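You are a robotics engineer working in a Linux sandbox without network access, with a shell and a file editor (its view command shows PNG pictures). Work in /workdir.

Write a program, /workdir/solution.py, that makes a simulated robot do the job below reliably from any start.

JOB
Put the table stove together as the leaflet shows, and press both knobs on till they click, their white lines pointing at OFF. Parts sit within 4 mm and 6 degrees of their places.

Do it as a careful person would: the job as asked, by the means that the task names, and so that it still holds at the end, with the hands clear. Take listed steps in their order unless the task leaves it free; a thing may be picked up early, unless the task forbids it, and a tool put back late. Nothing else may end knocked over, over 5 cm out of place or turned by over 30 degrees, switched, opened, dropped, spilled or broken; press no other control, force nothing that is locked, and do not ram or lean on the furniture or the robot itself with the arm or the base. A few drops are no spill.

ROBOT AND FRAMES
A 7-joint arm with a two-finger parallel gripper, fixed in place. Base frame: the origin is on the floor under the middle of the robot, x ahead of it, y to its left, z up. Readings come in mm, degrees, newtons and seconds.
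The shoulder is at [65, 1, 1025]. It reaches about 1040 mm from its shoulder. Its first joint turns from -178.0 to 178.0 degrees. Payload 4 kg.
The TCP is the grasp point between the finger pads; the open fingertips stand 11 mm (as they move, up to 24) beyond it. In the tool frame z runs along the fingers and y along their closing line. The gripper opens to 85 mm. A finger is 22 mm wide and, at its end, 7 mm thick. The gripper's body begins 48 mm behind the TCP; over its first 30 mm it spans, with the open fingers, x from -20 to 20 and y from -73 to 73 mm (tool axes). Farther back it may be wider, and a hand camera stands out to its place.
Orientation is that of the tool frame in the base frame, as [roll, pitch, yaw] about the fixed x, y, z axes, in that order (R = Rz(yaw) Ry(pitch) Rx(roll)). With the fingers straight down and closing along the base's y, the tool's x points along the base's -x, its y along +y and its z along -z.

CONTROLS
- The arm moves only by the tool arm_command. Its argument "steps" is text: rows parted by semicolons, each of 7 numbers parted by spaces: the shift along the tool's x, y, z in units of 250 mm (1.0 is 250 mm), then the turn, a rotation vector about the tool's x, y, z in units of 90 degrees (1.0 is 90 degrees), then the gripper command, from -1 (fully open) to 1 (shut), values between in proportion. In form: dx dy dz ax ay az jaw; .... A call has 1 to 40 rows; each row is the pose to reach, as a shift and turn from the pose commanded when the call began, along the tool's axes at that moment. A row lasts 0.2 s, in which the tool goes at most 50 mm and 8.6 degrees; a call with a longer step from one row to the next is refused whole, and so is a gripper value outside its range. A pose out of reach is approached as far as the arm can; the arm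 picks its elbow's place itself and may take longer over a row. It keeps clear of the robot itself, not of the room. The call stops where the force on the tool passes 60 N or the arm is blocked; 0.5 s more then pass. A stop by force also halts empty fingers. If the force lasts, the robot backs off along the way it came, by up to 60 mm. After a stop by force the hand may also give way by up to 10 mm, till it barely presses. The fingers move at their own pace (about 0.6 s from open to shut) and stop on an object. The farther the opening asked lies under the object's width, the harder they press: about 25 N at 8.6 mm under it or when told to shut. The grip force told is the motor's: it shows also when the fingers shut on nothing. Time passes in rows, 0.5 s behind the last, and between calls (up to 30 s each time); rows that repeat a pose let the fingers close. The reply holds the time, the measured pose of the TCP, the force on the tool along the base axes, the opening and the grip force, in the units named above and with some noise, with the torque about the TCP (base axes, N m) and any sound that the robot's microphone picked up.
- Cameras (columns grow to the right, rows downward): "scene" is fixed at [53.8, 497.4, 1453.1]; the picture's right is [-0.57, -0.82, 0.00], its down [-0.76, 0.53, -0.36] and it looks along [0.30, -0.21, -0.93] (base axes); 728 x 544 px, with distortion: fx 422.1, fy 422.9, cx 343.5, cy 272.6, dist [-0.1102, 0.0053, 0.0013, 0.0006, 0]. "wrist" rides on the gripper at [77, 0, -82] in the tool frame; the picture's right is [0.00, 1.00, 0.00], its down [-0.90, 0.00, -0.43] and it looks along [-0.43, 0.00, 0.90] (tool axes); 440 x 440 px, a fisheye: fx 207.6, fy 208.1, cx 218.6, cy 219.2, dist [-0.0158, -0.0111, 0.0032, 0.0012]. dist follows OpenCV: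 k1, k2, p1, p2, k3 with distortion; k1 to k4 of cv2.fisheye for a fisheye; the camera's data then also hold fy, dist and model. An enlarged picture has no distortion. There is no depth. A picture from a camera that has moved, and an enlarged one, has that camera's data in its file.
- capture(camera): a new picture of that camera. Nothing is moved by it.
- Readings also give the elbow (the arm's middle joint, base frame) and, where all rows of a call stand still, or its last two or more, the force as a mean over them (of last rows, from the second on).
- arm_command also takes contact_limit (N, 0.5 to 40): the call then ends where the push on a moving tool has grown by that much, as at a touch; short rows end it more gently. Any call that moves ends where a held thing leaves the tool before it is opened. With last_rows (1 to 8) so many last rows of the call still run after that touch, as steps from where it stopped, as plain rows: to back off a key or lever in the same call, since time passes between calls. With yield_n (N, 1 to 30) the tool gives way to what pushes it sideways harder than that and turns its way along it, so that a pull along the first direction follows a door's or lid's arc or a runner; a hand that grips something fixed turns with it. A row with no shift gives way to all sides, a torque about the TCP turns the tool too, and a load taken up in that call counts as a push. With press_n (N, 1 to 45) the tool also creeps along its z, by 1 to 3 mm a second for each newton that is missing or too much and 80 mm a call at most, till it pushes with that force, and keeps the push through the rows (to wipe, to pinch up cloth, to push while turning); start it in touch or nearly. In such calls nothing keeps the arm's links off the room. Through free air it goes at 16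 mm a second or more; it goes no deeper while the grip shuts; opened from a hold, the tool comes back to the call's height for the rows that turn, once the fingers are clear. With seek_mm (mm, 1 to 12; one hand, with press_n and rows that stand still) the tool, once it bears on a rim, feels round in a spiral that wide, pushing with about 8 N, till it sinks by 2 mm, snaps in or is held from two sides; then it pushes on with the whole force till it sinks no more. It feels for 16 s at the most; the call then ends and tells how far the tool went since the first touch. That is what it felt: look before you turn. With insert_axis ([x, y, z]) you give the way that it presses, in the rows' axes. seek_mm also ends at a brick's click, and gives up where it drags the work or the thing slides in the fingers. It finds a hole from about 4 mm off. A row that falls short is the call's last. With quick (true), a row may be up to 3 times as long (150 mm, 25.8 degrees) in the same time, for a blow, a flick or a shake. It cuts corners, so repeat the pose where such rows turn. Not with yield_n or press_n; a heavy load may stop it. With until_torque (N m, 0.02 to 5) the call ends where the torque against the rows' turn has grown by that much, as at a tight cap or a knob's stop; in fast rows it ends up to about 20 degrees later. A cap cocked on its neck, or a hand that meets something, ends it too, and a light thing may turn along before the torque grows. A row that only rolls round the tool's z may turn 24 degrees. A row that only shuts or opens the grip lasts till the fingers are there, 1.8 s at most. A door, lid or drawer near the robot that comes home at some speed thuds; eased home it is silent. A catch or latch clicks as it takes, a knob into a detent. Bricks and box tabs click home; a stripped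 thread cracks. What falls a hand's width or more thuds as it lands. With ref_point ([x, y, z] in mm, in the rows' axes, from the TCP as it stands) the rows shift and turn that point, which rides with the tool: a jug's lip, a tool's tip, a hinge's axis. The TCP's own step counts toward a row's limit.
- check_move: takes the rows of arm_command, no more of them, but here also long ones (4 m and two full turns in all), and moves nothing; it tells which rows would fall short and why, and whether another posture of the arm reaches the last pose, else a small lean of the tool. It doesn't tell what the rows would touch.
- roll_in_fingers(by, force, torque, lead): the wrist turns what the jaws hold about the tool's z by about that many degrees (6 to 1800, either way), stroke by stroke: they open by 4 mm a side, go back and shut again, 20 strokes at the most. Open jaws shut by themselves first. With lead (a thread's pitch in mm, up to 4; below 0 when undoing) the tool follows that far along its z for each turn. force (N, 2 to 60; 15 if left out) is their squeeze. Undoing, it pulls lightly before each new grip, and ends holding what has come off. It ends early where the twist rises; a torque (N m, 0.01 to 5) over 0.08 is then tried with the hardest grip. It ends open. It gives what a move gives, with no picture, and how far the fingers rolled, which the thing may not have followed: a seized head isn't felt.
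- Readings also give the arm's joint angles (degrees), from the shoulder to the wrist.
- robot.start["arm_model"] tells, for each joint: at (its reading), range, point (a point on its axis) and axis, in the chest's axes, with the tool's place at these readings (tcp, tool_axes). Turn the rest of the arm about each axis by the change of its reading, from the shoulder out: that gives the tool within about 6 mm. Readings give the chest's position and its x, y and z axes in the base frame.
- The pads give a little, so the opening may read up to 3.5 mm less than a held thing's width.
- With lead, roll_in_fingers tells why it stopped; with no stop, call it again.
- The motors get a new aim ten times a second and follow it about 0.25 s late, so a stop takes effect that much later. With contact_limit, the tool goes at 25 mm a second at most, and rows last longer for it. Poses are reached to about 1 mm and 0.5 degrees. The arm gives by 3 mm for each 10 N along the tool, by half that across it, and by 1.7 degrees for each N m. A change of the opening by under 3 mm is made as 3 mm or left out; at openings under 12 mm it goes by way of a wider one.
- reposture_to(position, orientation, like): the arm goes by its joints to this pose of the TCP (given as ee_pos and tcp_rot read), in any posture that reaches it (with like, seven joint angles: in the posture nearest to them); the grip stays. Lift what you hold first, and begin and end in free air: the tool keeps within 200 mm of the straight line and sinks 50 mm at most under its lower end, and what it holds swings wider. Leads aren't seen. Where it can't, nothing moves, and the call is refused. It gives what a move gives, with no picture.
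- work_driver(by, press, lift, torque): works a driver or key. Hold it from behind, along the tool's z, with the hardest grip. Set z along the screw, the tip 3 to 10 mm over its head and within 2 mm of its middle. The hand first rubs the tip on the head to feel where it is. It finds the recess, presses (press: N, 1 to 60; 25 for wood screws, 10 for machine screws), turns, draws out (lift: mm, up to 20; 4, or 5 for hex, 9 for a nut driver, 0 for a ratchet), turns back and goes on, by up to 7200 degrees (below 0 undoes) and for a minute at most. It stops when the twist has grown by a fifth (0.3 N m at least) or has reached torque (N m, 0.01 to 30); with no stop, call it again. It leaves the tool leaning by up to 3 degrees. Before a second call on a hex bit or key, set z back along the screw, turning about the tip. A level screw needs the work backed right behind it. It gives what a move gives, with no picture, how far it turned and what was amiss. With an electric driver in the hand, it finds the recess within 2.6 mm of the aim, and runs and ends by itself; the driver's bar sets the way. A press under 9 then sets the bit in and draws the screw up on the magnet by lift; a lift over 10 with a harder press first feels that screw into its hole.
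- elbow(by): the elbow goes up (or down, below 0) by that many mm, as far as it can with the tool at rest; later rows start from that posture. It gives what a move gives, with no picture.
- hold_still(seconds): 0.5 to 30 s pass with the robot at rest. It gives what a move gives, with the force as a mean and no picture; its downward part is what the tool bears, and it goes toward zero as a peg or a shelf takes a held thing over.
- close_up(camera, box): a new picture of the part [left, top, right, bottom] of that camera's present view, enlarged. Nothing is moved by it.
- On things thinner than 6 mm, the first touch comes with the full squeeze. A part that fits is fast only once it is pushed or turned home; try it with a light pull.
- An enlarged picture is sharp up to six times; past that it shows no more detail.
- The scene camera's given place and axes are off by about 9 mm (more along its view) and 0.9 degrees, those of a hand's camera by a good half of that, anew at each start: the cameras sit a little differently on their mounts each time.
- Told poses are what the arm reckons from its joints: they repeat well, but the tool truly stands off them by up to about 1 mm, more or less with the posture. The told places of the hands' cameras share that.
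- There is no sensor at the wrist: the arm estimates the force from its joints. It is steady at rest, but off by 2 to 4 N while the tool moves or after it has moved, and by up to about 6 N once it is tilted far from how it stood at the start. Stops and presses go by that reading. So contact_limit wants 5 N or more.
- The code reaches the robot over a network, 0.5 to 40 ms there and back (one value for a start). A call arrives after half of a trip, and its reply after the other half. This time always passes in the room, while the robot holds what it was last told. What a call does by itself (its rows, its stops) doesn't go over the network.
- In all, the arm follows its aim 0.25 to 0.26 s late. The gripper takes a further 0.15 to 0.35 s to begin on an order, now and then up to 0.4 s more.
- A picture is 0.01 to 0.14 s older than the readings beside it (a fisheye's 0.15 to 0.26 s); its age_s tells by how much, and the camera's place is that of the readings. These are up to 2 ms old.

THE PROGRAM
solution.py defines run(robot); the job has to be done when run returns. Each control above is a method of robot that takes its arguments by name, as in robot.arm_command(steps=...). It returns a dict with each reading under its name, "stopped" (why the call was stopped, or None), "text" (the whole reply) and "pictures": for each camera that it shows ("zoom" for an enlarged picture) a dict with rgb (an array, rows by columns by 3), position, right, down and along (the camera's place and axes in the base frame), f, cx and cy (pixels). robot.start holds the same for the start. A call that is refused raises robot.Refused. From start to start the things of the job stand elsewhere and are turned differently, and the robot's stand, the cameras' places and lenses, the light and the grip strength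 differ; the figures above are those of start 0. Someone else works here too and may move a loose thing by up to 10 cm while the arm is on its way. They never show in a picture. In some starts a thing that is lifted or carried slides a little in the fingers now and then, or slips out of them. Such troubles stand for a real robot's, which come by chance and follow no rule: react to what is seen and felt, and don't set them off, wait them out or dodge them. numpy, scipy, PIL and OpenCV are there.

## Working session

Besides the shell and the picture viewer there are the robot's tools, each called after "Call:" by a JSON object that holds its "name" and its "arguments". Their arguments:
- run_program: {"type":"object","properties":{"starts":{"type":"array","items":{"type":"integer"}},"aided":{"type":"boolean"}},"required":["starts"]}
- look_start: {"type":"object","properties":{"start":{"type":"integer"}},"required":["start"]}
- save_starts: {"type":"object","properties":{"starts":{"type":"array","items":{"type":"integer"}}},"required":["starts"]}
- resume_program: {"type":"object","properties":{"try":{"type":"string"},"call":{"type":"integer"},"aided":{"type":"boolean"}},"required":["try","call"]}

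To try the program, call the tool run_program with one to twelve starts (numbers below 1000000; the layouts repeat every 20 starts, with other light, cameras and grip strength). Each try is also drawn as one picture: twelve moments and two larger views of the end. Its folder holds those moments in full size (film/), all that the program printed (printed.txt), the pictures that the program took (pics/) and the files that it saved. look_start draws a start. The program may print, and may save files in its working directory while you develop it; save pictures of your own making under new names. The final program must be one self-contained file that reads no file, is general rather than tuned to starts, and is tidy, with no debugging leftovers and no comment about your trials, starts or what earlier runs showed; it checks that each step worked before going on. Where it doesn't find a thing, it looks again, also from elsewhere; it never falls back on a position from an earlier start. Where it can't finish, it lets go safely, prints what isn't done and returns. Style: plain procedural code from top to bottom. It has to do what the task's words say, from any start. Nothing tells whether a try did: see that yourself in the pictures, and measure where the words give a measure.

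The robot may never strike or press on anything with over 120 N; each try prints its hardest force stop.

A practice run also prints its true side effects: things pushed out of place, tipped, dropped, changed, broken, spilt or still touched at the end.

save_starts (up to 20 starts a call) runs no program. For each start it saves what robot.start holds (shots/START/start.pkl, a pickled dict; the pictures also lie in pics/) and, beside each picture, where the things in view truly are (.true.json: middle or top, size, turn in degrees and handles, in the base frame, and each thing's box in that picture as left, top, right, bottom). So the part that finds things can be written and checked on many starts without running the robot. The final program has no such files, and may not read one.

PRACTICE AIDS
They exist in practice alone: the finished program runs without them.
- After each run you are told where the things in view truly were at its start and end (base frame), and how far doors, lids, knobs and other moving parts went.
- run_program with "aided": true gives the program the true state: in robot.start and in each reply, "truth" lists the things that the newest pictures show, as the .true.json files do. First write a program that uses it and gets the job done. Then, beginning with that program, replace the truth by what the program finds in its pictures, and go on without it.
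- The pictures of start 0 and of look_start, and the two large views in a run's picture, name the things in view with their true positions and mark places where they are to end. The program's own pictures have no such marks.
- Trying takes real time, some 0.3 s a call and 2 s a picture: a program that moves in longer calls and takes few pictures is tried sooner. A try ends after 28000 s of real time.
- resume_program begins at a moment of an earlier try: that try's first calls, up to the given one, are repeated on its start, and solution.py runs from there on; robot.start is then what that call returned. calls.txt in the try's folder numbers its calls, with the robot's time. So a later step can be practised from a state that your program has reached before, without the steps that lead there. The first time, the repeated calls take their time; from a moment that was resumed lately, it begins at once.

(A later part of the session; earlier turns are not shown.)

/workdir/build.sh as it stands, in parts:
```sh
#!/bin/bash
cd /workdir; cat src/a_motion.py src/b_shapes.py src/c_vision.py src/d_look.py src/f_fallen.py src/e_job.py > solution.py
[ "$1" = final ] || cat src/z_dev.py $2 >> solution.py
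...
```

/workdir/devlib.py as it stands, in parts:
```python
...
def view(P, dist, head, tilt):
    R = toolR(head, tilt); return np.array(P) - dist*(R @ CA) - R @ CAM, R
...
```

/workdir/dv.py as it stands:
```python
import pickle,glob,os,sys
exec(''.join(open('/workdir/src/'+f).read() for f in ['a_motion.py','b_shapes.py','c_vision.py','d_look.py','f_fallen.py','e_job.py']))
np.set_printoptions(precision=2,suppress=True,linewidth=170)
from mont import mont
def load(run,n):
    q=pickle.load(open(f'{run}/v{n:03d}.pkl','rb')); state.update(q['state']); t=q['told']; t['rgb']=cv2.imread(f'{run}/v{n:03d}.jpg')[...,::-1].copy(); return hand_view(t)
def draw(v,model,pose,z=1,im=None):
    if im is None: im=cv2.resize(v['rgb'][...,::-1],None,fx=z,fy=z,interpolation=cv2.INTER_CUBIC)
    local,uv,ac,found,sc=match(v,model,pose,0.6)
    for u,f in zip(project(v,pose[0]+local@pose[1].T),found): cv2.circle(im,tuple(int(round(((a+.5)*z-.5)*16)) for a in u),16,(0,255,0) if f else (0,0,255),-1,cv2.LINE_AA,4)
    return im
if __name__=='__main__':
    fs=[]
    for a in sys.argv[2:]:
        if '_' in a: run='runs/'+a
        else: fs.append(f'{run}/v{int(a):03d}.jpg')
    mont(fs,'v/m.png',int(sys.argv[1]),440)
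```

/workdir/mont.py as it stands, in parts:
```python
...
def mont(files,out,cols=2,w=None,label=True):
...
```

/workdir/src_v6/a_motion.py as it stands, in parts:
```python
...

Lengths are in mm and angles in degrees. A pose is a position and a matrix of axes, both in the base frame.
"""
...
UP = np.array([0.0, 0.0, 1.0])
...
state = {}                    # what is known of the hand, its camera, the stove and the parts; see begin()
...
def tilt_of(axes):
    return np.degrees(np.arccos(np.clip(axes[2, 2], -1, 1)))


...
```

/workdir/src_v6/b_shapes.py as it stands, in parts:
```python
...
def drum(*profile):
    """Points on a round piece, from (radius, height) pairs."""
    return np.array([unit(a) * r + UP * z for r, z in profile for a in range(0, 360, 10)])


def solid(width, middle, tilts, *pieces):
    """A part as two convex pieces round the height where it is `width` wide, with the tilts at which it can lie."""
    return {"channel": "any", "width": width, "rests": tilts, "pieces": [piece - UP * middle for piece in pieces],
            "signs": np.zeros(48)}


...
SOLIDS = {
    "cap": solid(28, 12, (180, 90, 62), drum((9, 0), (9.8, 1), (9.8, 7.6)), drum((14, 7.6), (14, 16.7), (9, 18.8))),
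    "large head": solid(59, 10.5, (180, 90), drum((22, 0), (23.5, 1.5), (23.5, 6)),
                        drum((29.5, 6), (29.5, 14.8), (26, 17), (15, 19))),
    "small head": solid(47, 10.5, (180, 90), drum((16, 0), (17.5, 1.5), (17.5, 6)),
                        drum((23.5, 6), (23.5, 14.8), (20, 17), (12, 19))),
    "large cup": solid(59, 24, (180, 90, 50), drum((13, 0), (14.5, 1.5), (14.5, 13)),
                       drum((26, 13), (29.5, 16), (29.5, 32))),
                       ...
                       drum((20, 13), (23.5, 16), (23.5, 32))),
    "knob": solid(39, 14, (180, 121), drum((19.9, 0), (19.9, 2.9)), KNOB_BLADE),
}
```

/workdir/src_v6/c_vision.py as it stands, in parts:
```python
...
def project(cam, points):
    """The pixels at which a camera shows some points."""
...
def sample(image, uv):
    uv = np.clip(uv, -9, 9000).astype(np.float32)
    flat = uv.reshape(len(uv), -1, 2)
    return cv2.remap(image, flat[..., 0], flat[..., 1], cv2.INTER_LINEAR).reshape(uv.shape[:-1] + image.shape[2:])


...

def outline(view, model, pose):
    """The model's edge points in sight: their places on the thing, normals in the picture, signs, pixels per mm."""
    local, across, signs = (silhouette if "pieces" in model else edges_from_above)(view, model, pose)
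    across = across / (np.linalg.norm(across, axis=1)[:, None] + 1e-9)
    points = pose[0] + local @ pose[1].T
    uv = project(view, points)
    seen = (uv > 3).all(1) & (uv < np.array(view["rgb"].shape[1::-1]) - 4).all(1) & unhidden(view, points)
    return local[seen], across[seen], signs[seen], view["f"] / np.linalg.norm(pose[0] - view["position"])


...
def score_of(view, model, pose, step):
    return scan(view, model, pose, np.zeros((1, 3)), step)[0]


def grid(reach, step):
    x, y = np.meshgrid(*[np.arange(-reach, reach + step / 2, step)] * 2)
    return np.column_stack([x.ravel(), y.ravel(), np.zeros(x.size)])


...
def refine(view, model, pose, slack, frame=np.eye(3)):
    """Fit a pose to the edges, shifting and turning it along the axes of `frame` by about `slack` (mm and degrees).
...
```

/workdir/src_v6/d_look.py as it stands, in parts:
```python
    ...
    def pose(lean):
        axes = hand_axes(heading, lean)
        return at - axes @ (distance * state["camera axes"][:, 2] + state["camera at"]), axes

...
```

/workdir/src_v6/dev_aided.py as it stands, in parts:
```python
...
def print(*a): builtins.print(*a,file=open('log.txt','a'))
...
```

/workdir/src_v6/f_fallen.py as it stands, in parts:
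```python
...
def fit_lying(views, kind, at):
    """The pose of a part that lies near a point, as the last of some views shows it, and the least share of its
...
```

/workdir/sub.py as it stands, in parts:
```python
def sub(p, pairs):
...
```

```bash
cd /workdir; cat > t15.py <<'E'
exec(open("dv.py").read().split("if __name__")[0])
rows=pickle.load(open('v/lying.pkl','rb'))
ims=[]
sel=[r for r in rows if r['pos'] and 'cup' in r['kind'] and r['second']]
print(len(sel))
sel=[r for r in sel if r['kind']=='small cup'][:9]+[r for r in sel if r['kind']=='large cup'][::4][:6]
for r in sel:
    v=load(r['run'],r['n']); pose,q=fit_lying([v],r['kind'],r['at'])
    print(r['run'],r['n'],r['kind'],round(q,2),round(tilt_of(pose[1])))
    ims.append(cv2.resize(draw(v,SOLIDS[r['kind']],pose),(360,360)))
mont(ims,'v/m.png',5)
E
python3 t15.py
```

```text
53
runs/020_start5 95 small cup 0.0 179
runs/020_start5 107 small cup 0.91 53
runs/020_start5 118 small cup 0.91 53
runs/024_start0 76 small cup 0.95 54
runs/024_start17 121 small cup 0.93 54
runs/024_start17 133 small cup 0.9 55
runs/024_start17 145 small cup 0.88 54
runs/031_start13 214 small cup 0.8 174
runs/033_start12 217 small cup 0.66 55
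runs/020_start2 57 large cup 1.0 50
runs/020_start2 100 large cup 0.0 179
runs/020_start2 167 large cup 0.0 179
runs/020_start2 209 large cup 0.0 180
runs/020_start2 262 large cup 0.0 179
runs/020_start2 339 large cup 0.0 179
```

View /workdir/v/m.png

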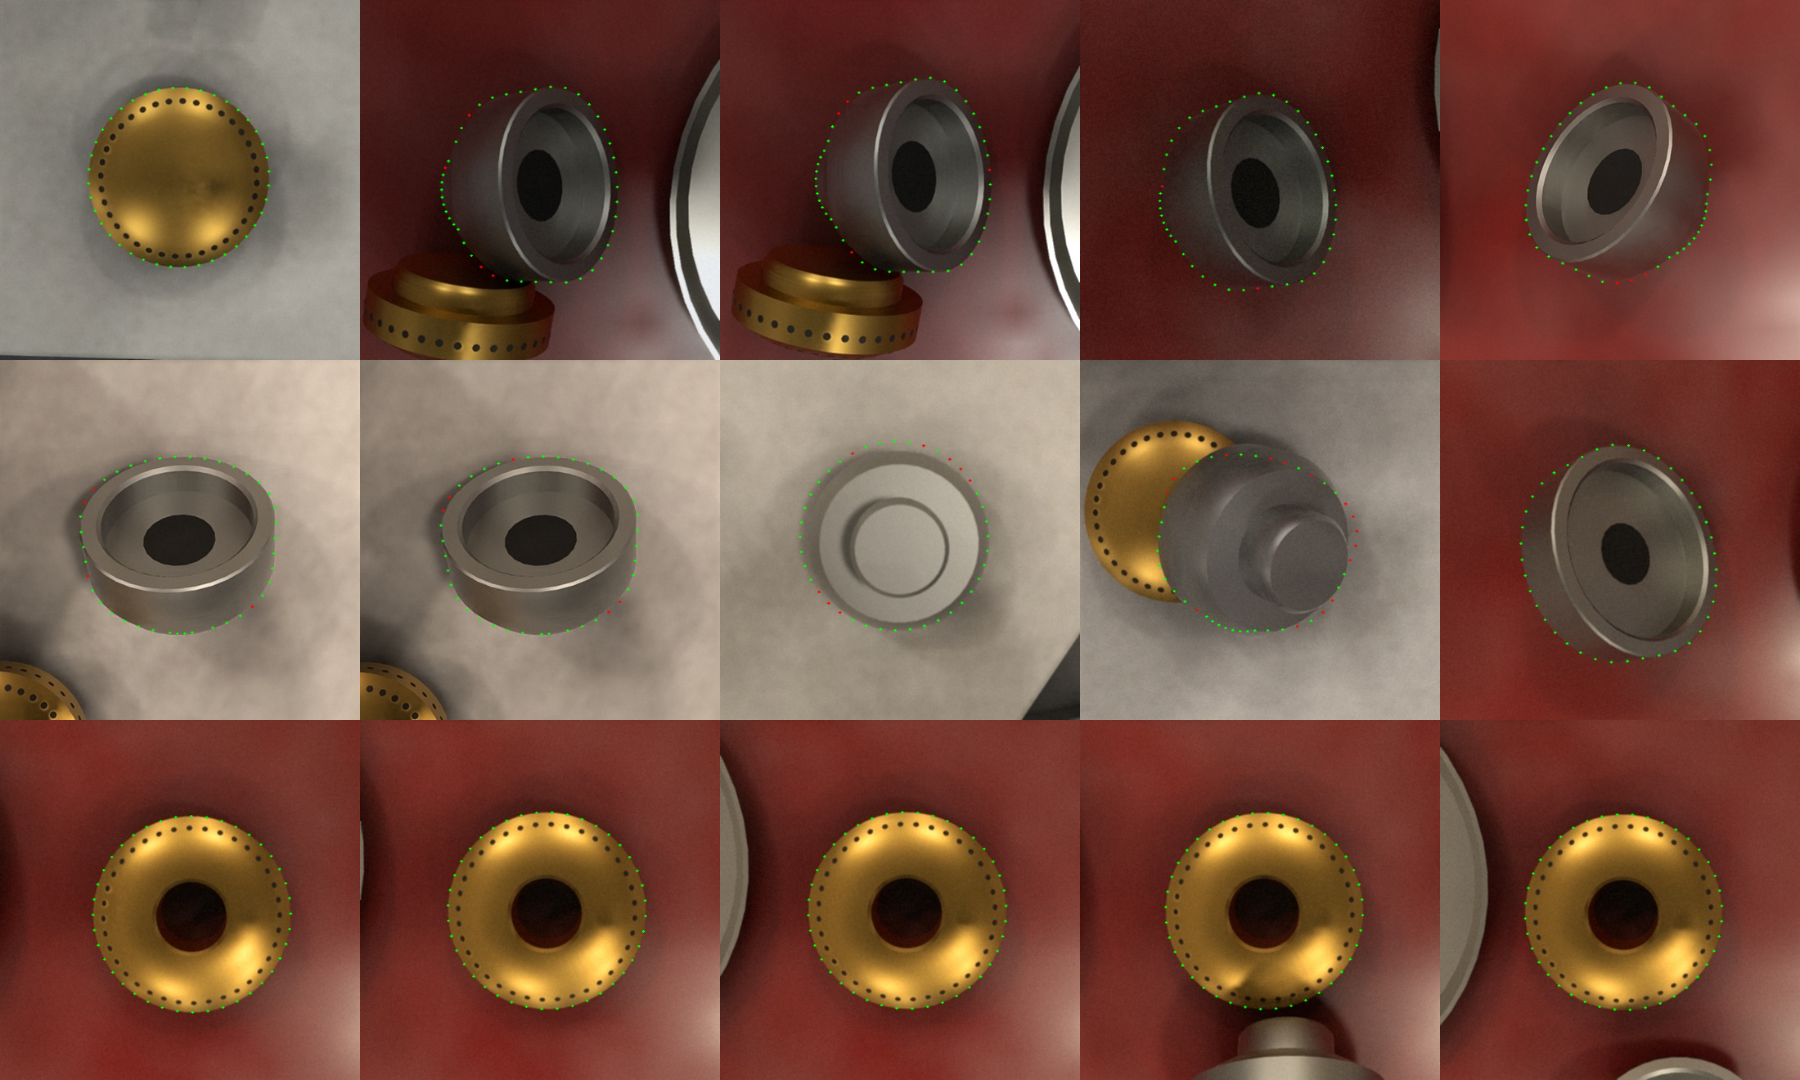

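```bash
cd /workdir; cat > t16.py <<'E'
exec(open("dv.py").read().split("if __name__")[0])
rows=pickle.load(open('v/lying.pkl','rb'))
from collections import Counter
c=Counter()
for r in rows:
    if 'cup' in r['kind'] and r['pos']: c[r['run'],r['kind'],tuple((r['at']/10).round().astype(int).tolist()),round(r['t']/20)*20]+=1
for k,v in c.items(): print(k,v)
E
python3 t16.py; for r in 031_start6 031_start13 033_start12 036_start6 036_start16; do echo $r; grep -i "cup" runs/$r/printed.txt | head -5; done
```

```text
('runs/020_start2', 'large cup', (48, 54, 81), 60) 1
('runs/020_start2', 'large cup', (17, 47, 74), 180) 2
('runs/020_start2', 'large cup', (46, 55, 81), 180) 6
('runs/020_start2', 'large cup', (46, 54, 81), 180) 5
('runs/020_start2', 'large cup', (45, 55, 81), 180) 4
('runs/020_start2', 'large cup', (45, 54, 81), 180) 1
('runs/020_start2', 'large cup', (8, 56, 74), 60) 2
('runs/020_start2', 'large cup', (47, 54, 81), 180) 1
('runs/020_start2', 'large cup', (45, 56, 81), 180) 1
('runs/020_start2', 'large cup', (40, 50, 81), 40) 1
('runs/020_start2', 'large cup', (40, 50, 81), 60) 1
('runs/020_start2', 'large cup', (44, 51, 81), 60) 4
('runs/020_start2', 'large cup', (45, 50, 81), 60) 2
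('runs/020_start5', 'small cup', (48, 20, 74), 180) 2
('runs/020_start5', 'small cup', (61, 41, 81), 60) 2
('runs/020_start5', 'small cup', (60, 41, 81), 60) 2
('runs/024_start0', 'small cup', (51, 47, 81), 60) 1
('runs/024_start17', 'large cup', (51, 43, 81), 60) 1
('runs/024_start17', 'large cup', (48, 38, 81), 180) 2
('runs/024_start17', 'large cup', (14, 39, 74), 180) 4
('runs/024_start17', 'large cup', (42, 35, 81), 60) 2
('runs/024_start17', 'small cup', (49, 41, 81), 60) 1
('runs/024_start17', 'small cup', (50, 7, 74), 60) 4
('runs/026_start5', 'large cup', (29, 42, 74), 180) 1
('runs/026_start5', 'large cup', (32, 44, 74), 180) 1
('runs/026_start5', 'large cup', (51, 31, 74), 180) 2
('runs/031_start13', 'small cup', (56, 12, 74), 180) 2
('runs/031_start6', 'large cup', (35, 39, 74), 180) 1
('runs/033_start12', 'large cup', (15, 61, 74), 180) 2
('runs/033_start12', 'small cup', (46, 17, 74), 180) 1
('runs/033_start16', 'large cup', (11, 45, 74), 180) 2
('runs/033_start16', 'small cup', (43, 8, 74), 180) 1
('runs/033_start18', 'large cup', (4, 42, 74), 180) 2
('runs/033_start19', 'small cup', (50, 16, 74), 60) 2
('runs/033_start6', 'large cup', (17, 57, 74), 180) 1
('runs/034_start19', 'large cup', (8, 63, 74), 60) 2
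('runs/036_start16', 'large cup', (11, 45, 74), 180) 2
('runs/036_start6', 'large cup', (20, 46, 74), 60) 2
031_start6
Not done: large cup, small cup, large head, small head, cap, support, support, knob, knob
031_start13
033_start12
Not done: small cup, large head, small head, cap, support, support, knob, knob
036_start6
Not done: small cup, large head, small head, cap, support, support, knob, knob
036_start16
Not done: small cup, large head, small head, cap, support, support, knob, knob
```

```bash
cd /workdir; cat > t17.py <<'E'
exec(open("dv.py").read().split("if __name__")[0])
rows=[r for r in pickle.load(open('v/lying.pkl','rb')) if 'cup' in r['kind']]
def brass(v,r):
    uv=project(v,r['p']+grid(14,2)); _,g,b=sample(v['rgb'],uv).T+25.0
    return np.median(g/b)>1.35
known={'runs/036_start6':('small cup',(540,243)),'runs/036_start16':('small cup',(372,225)),'runs/033_start12':('small cup',(462,168))}
out=[]
for r in rows:
    v=load(r['run'],r['n'])
    k=known.get(r['run'])
    r['lab']=bool(r['pos'] and not brass(v,r)) or bool(k and k[0]==r['kind'] and np.linalg.norm(r['at'][:2]-k[1])<12)
    out.append(r)
pickle.dump(out,open('v/cups.pkl','wb'))
pos=[r for r in out if r['lab']]; print(len(pos),len(out))
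ims=[]
for i,r in enumerate(pos):
    v=load(r['run'],r['n']); im=cv2.resize(v['rgb'][...,::-1],(170,170)); cv2.putText(im,f"{i} {r['kind'][0]} {r['q']}",(2,12),0,0.45,(0,255,255)); ims.append(im)
mont(ims,'v/m.png',10)
E
python3 t17.py
```

```text
70 524
```

View /workdir/v/m.png

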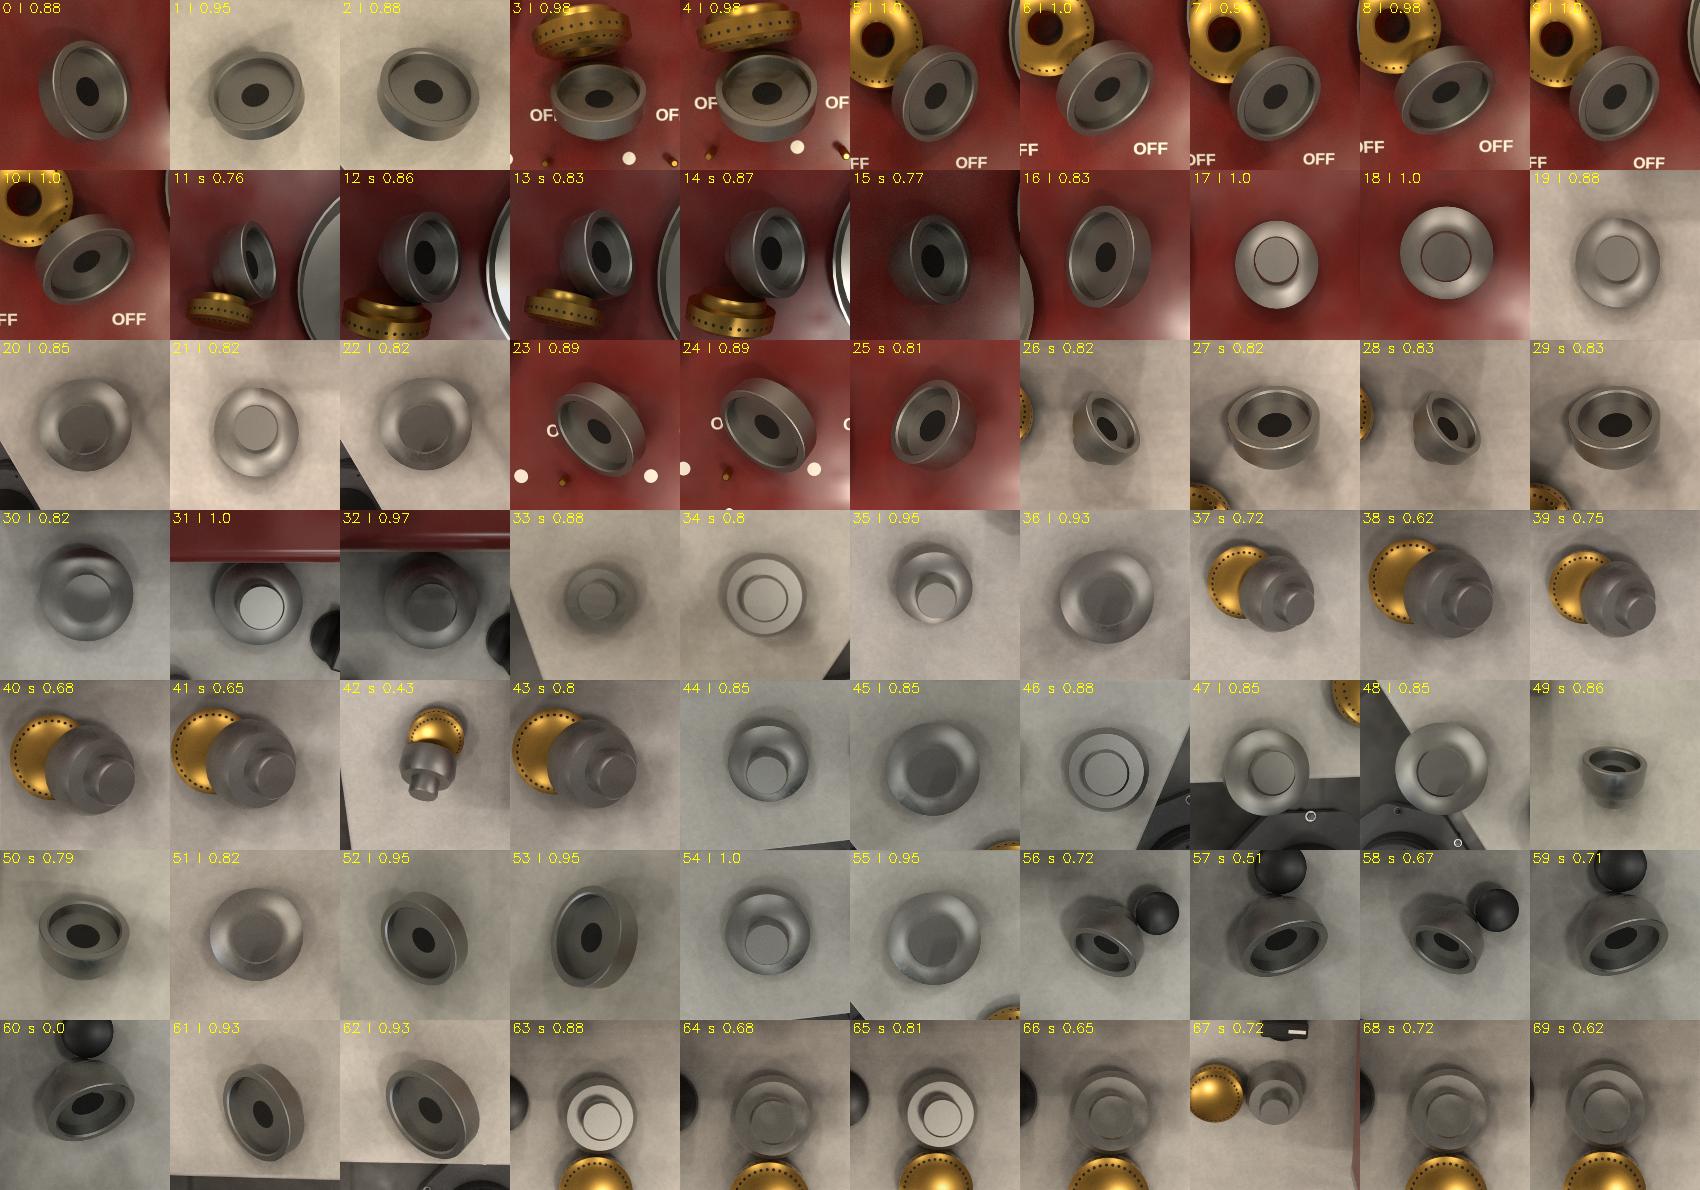

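```bash
cd /workdir; cat > t18.py <<'E'
exec(open("dv.py").read().split("if __name__")[0])
import time
rows=pickle.load(open('v/cups.pkl','rb'))
def silhouette(view, model, pose):
    eye = (view["position"] - pose[0]) @ pose[1]
    pieces = model["pieces"] + [ring for ring in model.get("rings",[]) if eye[2] * np.sign(ring[0, 2]) > 0.3 * np.linalg.norm(eye)]
    pixels = [project(view, pose[0] + piece @ pose[1].T).astype(np.float32) for piece in pieces]
    orders = [cv2.convexHull(uv, returnPoints=False)[:, 0] for uv in pixels]
    rows = []
    for i,(piece, uv, order) in enumerate(zip(pieces, pixels, orders)):
        loop = np.hstack([piece, uv])[np.r_[order, order[0]]]
        along = np.diff(loop[:, 3:], axis=0)
        arc = np.r_[0, np.cumsum(np.linalg.norm(along, axis=1))]
        n=40 if i<2 else NR
        marks = (np.arange(n) + 0.5) / n * arc[-1]
        points = np.column_stack([np.interp(marks, arc, column) for column in loop.T])
        clear = [i>1 or cv2.pointPolygonTest(pixels[1-i][orders[1-i]], tuple(q), False) < 0 for q in points[:, 3:]]
        rows.append(np.hstack([points[:, :3], along[np.searchsorted(arc, marks) - 1, ::-1] * [1, -1]])[clear])
    rows = np.vstack(rows)
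    return rows[:, :3], rows[:, 3:], np.zeros(len(rows))
NR=24
def small(ru=19,zu=12,rs=11.5,re=10.5,rm=23.5,zm=31.5,rr=18.9,rings=True):
    m=solid(47,24,(180,90,55),drum((re,0),(rs,1),(rs,zu)),drum((ru,zu),(rm,zm),(23.5,31.6)))
    if rings: m['rings']=[drum(x)-UP*24 for x in ((rr,31.6),(8.85,24.5),(ru,zu),(re,0))]
    return m
def large(ru=26,zu=13,rs=14.5,re=13.5,rm=29.5,zm=16,rr=24.9,rings=True):
    m=solid(59,24,(180,90,50),drum((re,0),(rs,1),(rs,zu)),drum((ru,zu),(rm,zm),(29.5,31.6)))
    if rings: m['rings']=[drum(x)-UP*24 for x in ((rr,31.6),(8.85,24.5),(re,0))]
    return m
def ev(sel):
    res=[]
    for r in sel:
        v=load(r['run'],r['n']); pose,q=fit_lying([v],r['kind'],r['at']); res.append((pose,q))
    return res
if __name__=='__main__':
    SOLIDS['small cup']=small(); SOLIDS['large cup']=large()
    pos=[r for r in rows if r['lab']]; t0=time.time(); res=ev(pos); print(time.time()-t0)
    ims=[]
    for i,(r,(pose,q)) in enumerate(zip(pos,res)):
        v=load(r['run'],r['n']); im=cv2.resize(draw(v,SOLIDS[r['kind']],pose),(250,250),interpolation=cv2.INTER_AREA); cv2.putText(im,f"{i} {r['q']} {q:.2f} t{tilt_of(pose[1]):.0f}",(2,14),0,0.55,(0,255,255))
        if r['kind']=='small cup' or i%4==0: ims.append(im)
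    print([round(q,2) for _,q in res])
    pickle.dump(res,open('v/cupres.pkl','wb'))
    mont(ims,'v/m.png',8)
E
python3 t18.py
```

```text
20.761210680007935
[np.float64(0.86), np.float64(0.72), np.float64(0.85), np.float64(0.88), np.float64(0.91), np.float64(0.78), np.float64(0.82), np.float64(0.85), np.float64(0.76), np.float64(0.86), np.float64(0.87), np.float64(0.77), np.float64(0.93), np.float64(0.81), np.float64(0.88), np.float64(0.84), np.float64(0.8), np.float64(0.91), np.float64(1.0), np.float64(0.94), np.float64(0.86), np.float64(0.94), np.float64(0.83), np.float64(0.85), np.float64(0.87), np.float64(0.89), np.float64(0.78), np.float64(0.89), np.float64(0.76), np.float64(0.9), np.float64(0.92), np.float64(0.98), np.float64(0.83), np.float64(0.62), np.float64(0.78), np.float64(0.83), np.float64(0.92), np.float64(0.42), np.float64(0.58), np.float64(0.5), np.float64(0.49), np.float64(0.49), np.float64(0.52), np.float64(0.55), np.float64(0.91), np.float64(0.86), np.float64(0.81), np.float64(0.88), np.float64(0.98), np.float64(0.61), np.float64(0.73), np.float64(0.94), np.float64(0.68), np.float64(0.8), np.float64(0.94), np.float64(0.86), np.float64(0.86), np.float64(0.8), np.float64(0.81), np.float64(0.87), np.float64(0.84), np.float64(0.74), np.float64(0.81), np.float64(0.76), np.float64(0.66), np.float64(0.76), np.float64(0.6), np.float64(0.77), np.float64(0.64), np.float64(0.68)]
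```

View /workdir/v/m.png

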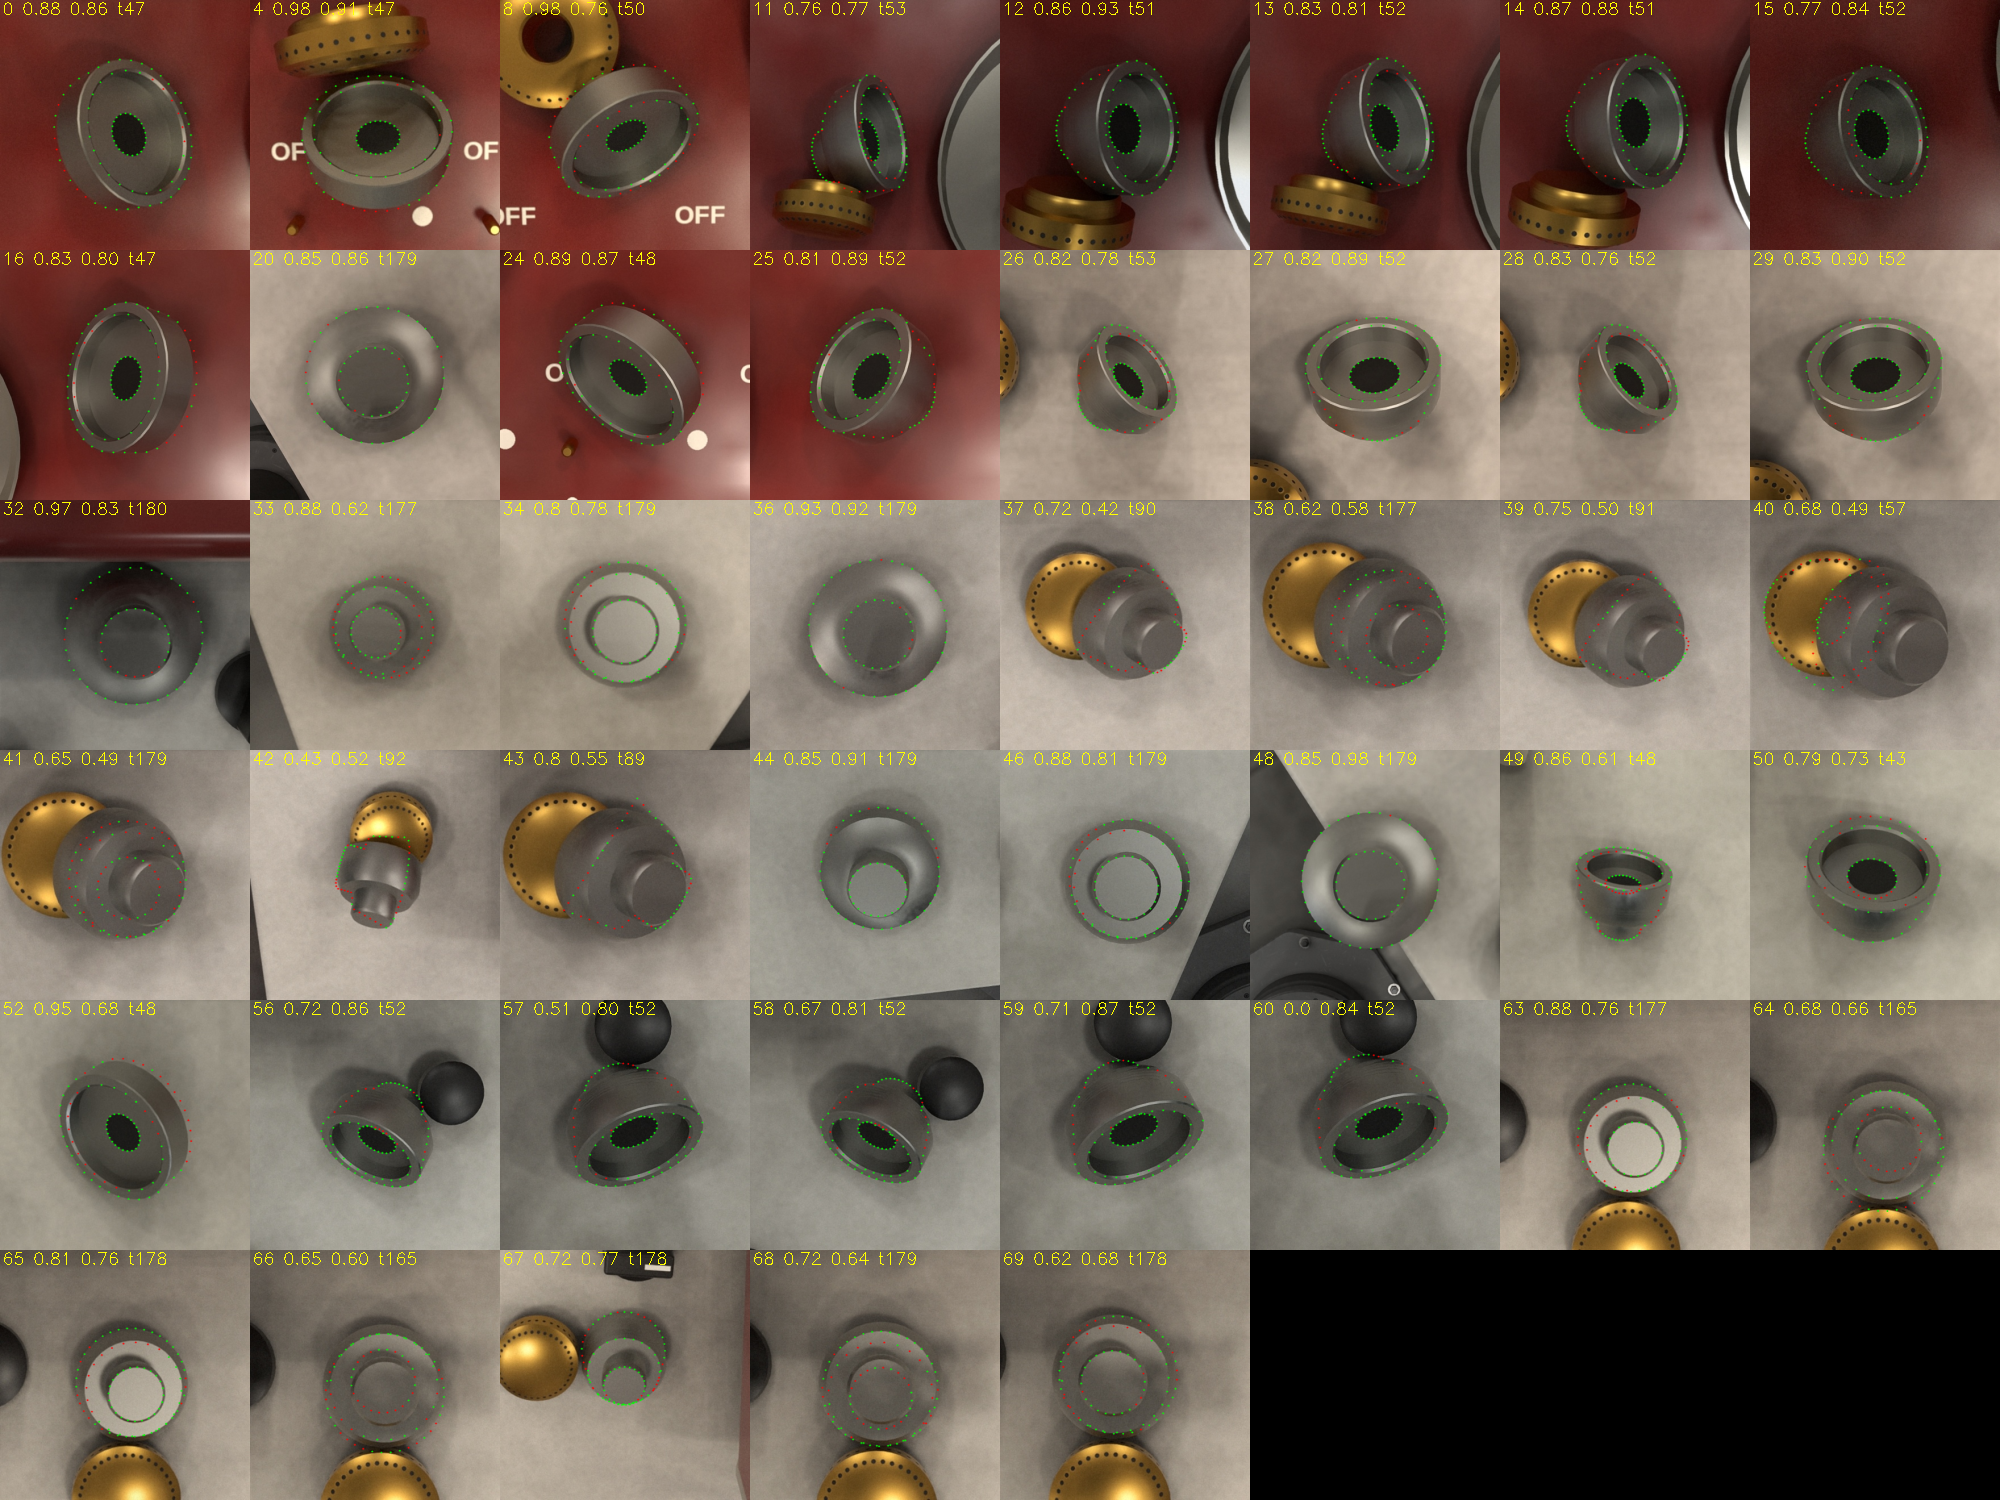

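```bash
cd /workdir; cat > t19.py <<'E'
__name__='x'
exec(open("t18.py").read())
pos=[r for r in rows if r['lab']]; res=pickle.load(open('v/cupres.pkl','rb'))
which=sys.argv[1]; mk={'small':small,'large':large}[which]
data=[]
for i,(r,(pose,q)) in enumerate(zip(pos,res)):
    if r['kind'].startswith(which) and not 37<=i<=43 and i not in (64,66,68,50,49) and not (which=='large' and i in (6,7,9,21,22)):
        v=load(r['run'],r['n']); data.append([v,pose,{k:state[k] for k in ('stove',)}])
P={'small':dict(ru=20.3,zu=12.5,rs=11.5,re=10.5,rm=22.8,zm=20,rr=18.9),'large':dict(ru=27,zu=16,rs=14.5,re=13.5,rm=29.3,zm=18,rr=24.9)}[which]
def f(P,upd=False):
    m=mk(**P); s=[]
    for d in data:
        state.update(d[2]); pose,q=refine(d[0],m,d[1],(3,3,1,4,4,6)) if upd else (d[1],0)
        if upd: d[1]=pose; s.append(q)
        else: s.append(score_of(d[0],m,pose,0.3))
    return np.mean(s) if not upd else np.round(s,2)
for it in range(5):
    print(f(P,True))
    for k in P:
        steps=np.array([-1.5,-1,-.6,-.3,0,.3,.6,1,1.5])*(2 if k[0]=='z' else 1)
        sc=[f({**P,k:P[k]+s}) for s in steps]; P[k]=round(P[k]+steps[np.argmax(sc)],2)
    print(P,f(P),flush=True)
print(f(P,True)); print([round(tilt_of(d[1][1])) for d in data])
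E
python3 t19.py small > v/s.txt & python3 t19.py large > v/l.txt; wait; cat v/s.txt v/l.txt | sed 's/np.float64//g'
```

```text
[0.8  0.9  0.85 0.91 0.84 0.87 0.85 0.92 0.88 0.96 0.62 0.76 0.77 0.84 0.92 0.86 0.93 0.89 0.72 0.76 0.73 0.74]
{'ru': (19.7), 'zu': (11.9), 'rs': (11.5), 're': (10.5), 'rm': (23.1), 'zm': (20.6), 'rr': (18.3)} 0.5465799467480248
[0.84 0.97 0.91 0.94 0.97 0.98 0.93 0.92 0.89 0.94 0.82 0.93 0.95 0.89 0.92 0.89 0.97 0.94 0.93 0.9  0.82 0.85]
{'ru': (19.7), 'zu': (11.9), 'rs': (11.5), 're': (10.5), 'rm': (23.4), 'zm': (21.2), 'rr': (18.3)} 0.572135508080775
[0.86 0.95 0.91 0.96 0.96 0.98 0.93 0.93 0.89 0.95 0.78 0.97 0.94 0.88 0.93 0.9  0.92 0.91 0.92 0.91 0.82 0.83]
{'ru': (19.7), 'zu': (11.9), 'rs': (11.5), 're': (10.5), 'rm': (23.4), 'zm': (20.6), 'rr': (18.3)} 0.5763953827246392
[0.87 0.96 0.93 0.96 0.93 0.98 0.93 0.94 0.89 0.95 0.83 0.93 0.98 0.88 0.94 0.89 0.92 0.94 0.92 0.9  0.83 0.85]
{'ru': (19.7), 'zu': (11.9), 'rs': (11.5), 're': (10.5), 'rm': (23.4), 'zm': (20.6), 'rr': (18.3)} 0.580255750626823
[0.88 0.96 0.93 0.96 0.95 0.97 0.94 0.94 0.9  0.95 0.84 0.93 0.98 0.89 0.92 0.87 0.95 0.93 0.91 0.91 0.84 0.84]
{'ru': (19.7), 'zu': (11.9), 'rs': (11.5), 're': (10.5), 'rm': (23.4), 'zm': (20.0), 'rr': (18.3)} 0.5820965172219246
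[0.84 0.97 0.91 0.95 0.96 0.98 0.93 0.97 0.91 0.97 0.81 0.93 0.95 0.89 0.93 0.89 0.94 0.9  0.89 0.9  0.82 0.83]
[51, 51, 51, 50, 51, 51, 52, 51, 52, 51, 179, 180, 179, 51, 51, 51, 51, 51, 179, 179, 180, 180]
[0.9  0.98 0.97 0.86 0.99 0.86 0.95 0.93 0.88 1.   1.   0.95 0.89 0.96 0.91 0.94 1.   0.83 0.91 0.92 0.92 0.88 0.88 0.98 0.91 0.86 0.94 0.95 0.92 0.88 0.93]
{'ru': (27.6), 'zu': (16.0), 'rs': (13.0), 're': (13.5), 'rm': (29.3), 'zm': (18.0), 'rr': (24.3)} 0.6194341783255557
[1.   0.99 0.98 0.93 0.98 0.99 0.99 0.97 1.   1.   1.   0.95 0.92 0.95 0.96 0.94 1.   0.83 0.92 0.92 0.91 0.91 0.89 0.98 0.92 0.93 0.94 0.94 0.94 0.95 0.92]
{'ru': (27.6), 'zu': (16.6), 'rs': (12.0), 're': (13.5), 'rm': (29.3), 'zm': (18.0), 'rr': (24.3)} 0.6226034246120676
[1.   0.99 0.98 0.96 0.99 0.99 0.99 0.97 1.   0.97 1.   0.95 0.91 0.93 0.96 0.92 1.   0.83 0.89 0.95 0.88 0.89 0.91 0.98 0.92 0.93 0.93 0.92 0.89 0.98 0.92]
{'ru': (26.1), 'zu': (16.0), 'rs': (12.0), 're': (13.5), 'rm': (29.3), 'zm': (18.0), 'rr': (24.3)} 0.6223440436624056
[1.   0.99 0.99 0.93 0.99 1.   0.96 0.97 0.99 0.98 1.   0.95 0.91 0.96 0.95 0.92 0.98 0.83 0.92 0.91 0.89 0.91 0.83 0.98 0.94 0.93 0.94 0.92 0.89 0.97 0.92]
{'ru': (27.1), 'zu': (17.2), 'rs': (12.0), 're': (13.5), 'rm': (29.3), 'zm': (18.0), 'rr': (24.3)} 0.619935122004914
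[1.   0.98 0.99 0.96 0.99 1.   0.96 0.97 1.   0.98 1.   0.95 0.91 0.96 0.96 0.94 1.   0.83 0.86 0.92 0.94 0.92 0.81 0.98 0.92 0.92 0.94 0.94 0.89 0.97 0.92]
{'ru': (28.6), 'zu': (17.2), 'rs': (10.5), 're': (13.5), 'rm': (29.3), 'zm': (18.0), 'rr': (24.3)} 0.6196108457730629
[1.   0.99 0.99 0.96 0.99 0.99 0.98 0.97 1.   0.97 1.   0.94 0.84 0.94 0.96 0.94 1.   0.81 0.86 0.92 0.95 0.91 0.83 0.98 0.94 0.91 0.93 0.94 0.89 0.97 0.91]
[47, 49, 49, 47, 47, 48, 48, 48, 48, 179, 180, 179, 180, 48, 48, 180, 180, 180, 180, 180, 180, 180, 180, 180, 180, 48, 48, 180, 178, 48, 48]
```

```bash
cd /workdir; cp -r src src_v7pre; cat > t20.py <<'E'
from sub import sub
sub('src/b_shapes.py',[
('''def solid(width, middle, tilts, *pieces):
    """A part as two convex pieces round the height where it is `width` wide, with the tilts at which it can lie."""
    return {"channel": "any", "width": width, "rests": tilts, "pieces": [piece - UP * middle for piece in pieces],
            "signs": np.zeros(48)}
''','''def solid(width, middle, tilts, *pieces, rings=()):
    """A part as two convex pieces round the height where it is `width` wide, with the tilts at which it can lie
    and the rings that show on its upper and lower faces."""
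    return {"channel": "any", "width": width, "rests": tilts, "pieces": [piece - UP * middle for piece in pieces],
            "rings": [drum(ring) - UP * middle for ring in rings], "signs": np.zeros(48)}
'''),
(('''    "large cup": solid(59, 24,''','''    "knob": solid('''),'''    "large cup": solid(59, 24, (180, 90, 48), drum((13.5, 0), (13.5, 16)), drum((27.5, 16), (29.5, 18), (29.5, 31.6)),
                       rings=((24.3, 31.6), (8.85, 24.5), (13.5, 0))),
    "small cup": solid(47, 24, (180, 90, 51), drum((10.5, 0), (11.5, 1), (11.5, 12)),
                       drum((19.7, 12), (23.5, 20.5), (23.5, 31.6)),
                       rings=((18.3, 31.6), (8.85, 24.5), (19.7, 12), (10.5, 0))),
''')])
sub('src/c_vision.py',[(('def silhouette(','def outline('),'''def silhouette(view, model, pose):
    """The same for a solid in any pose, from the hulls of its pieces and of the rings that face the camera."""
    eye = (view["position"] - pose[0]) @ pose[1]
    rings = [ring for ring in model["rings"] if eye[2] * np.sign(ring[0, 2]) > 0.3 * np.linalg.norm(eye)]
    pieces = model["pieces"] + rings
    pixels = [project(view, pose[0] + piece @ pose[1].T).astype(np.float32) for piece in pieces]
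    orders = [cv2.convexHull(uv, returnPoints=False)[:, 0] for uv in pixels]
    rows = []
    for i, (piece, uv, order) in enumerate(zip(pieces, pixels, orders)):
        loop = np.hstack([piece, uv])[np.r_[order, order[0]]]
        along = np.diff(loop[:, 3:], axis=0)
        arc = np.r_[0, np.cumsum(np.linalg.norm(along, axis=1))]
        marks = np.linspace(0, arc[-1], 81 if i < 2 else 49)[1::2]
        points = np.column_stack([np.interp(marks, arc, column) for column in loop.T])
        clear = [i > 1 or cv2.pointPolygonTest(pixels[1 - i][orders[1 - i]], tuple(q), False) < 0 for q in points[:, 3:]]
        rows.append(np.hstack([points[:, :3], along[np.searchsorted(arc, marks) - 1, ::-1] * [1, -1]])[clear])
    rows = np.vstack(rows)
    return rows[:, :3], rows[:, 3:], np.zeros(len(rows))


''')])
E
python3 t20.py; grep -n -A8 '"large cup": solid' src/b_shapes.py; grep -n -B3 -A3 'def outline' src/c_vision.py; cat sub.py
```

```text
159:    "large cup": solid(59, 24, (180, 90, 48), drum((13.5, 0), (13.5, 16)), drum((27.5, 16), (29.5, 18), (29.5, 31.6)),
160-                       rings=((24.3, 31.6), (8.85, 24.5), (13.5, 0))),
161-    "small cup": solid(47, 24, (180, 90, 51), drum((10.5, 0), (11.5, 1), (11.5, 12)),
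162-                       drum((19.7, 12), (23.5, 20.5), (23.5, 31.6)),
163-                       rings=((18.3, 31.6), (8.85, 24.5), (19.7, 12), (10.5, 0))),
164-    "knob": solid(39, 14, (180, 121), drum((19.9, 0), (19.9, 2.9)), KNOB_BLADE),
165-}
114-    return rows[:, :3], rows[:, 3:], np.zeros(len(rows))
115-
116-
117:def outline(view, model, pose):
118-    """The model's edge points in sight: their places on the thing, normals in the picture, signs, pixels per mm."""
119-    local, across, signs = (silhouette if "pieces" in model else edges_from_above)(view, model, pose)
120-    across = across / (np.linalg.norm(across, axis=1)[:, None] + 1e-9)
def sub(p, pairs):
    s=open(p).read()
    for a,b in pairs:
        if isinstance(a,tuple):
            i=s.index(a[0]); j=s.index(a[1],i) if a[1] else len(s); s=s[:i]+b+s[j:]
        else:
            assert s.count(a)==1,(p,a,s.count(a)); s=s.replace(a,b)
    open(p,'w').write(s)
```

```bash
cd /workdir; cat > t21.py <<'E'
exec(open("dv.py").read().split("if __name__")[0])
rows=pickle.load(open('v/cups.pkl','rb'))
sel=[r for r in rows if r['lab']==(sys.argv[1]=='pos')]
res=[]
for r in sel:
    v=load(r['run'],r['n']); pose,q=fit_lying([v],r['kind'],r['at']); res.append((pose,float(q)))
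q=np.array([x[1] for x in res]); old=np.array([r['q'] for r in sel])
if sys.argv[1]=='pos':
    print([(i,r['q'],round(x,2)) for i,(r,x) in enumerate(zip(sel,q.tolist())) if x<0.82]); print(q.mean(),old.mean())
else:
    print('neg >0.7',(q>0.7).sum(),(old>0.7).sum(),'>0.75',(q>0.75).sum(),(old>0.75).sum(),len(q))
    ims=[]
    for i in np.argsort(-q)[:24]:
        r=sel[i]; v=load(r['run'],r['n']); im=cv2.resize(draw(v,SOLIDS[r['kind']],res[i][0]),(220,220),interpolation=cv2.INTER_AREA); cv2.putText(im,f"{r['kind'][0]} {r['q']} {q[i]:.2f} t{tilt_of(res[i][0][1]):.0f} {r['run'][5:]}".replace('start',''),(2,14),0,0.45,(0,255,255)); ims.append(im)
    mont(ims,'v/m.png',8)
E
python3 t21.py pos > v/s.txt & python3 t21.py neg; wait; cat v/s.txt
```

```text
neg >0.7 26 126 >0.75 21 104 454
[(37, 0.72, 0.42), (38, 0.62, 0.56), (39, 0.75, 0.49), (40, 0.68, 0.57), (41, 0.65, 0.58), (42, 0.43, 0.39), (43, 0.8, 0.49), (49, 0.86, 0.72), (50, 0.79, 0.76), (67, 0.72, 0.81)]
0.8830694280143033 0.8275714285714285
```

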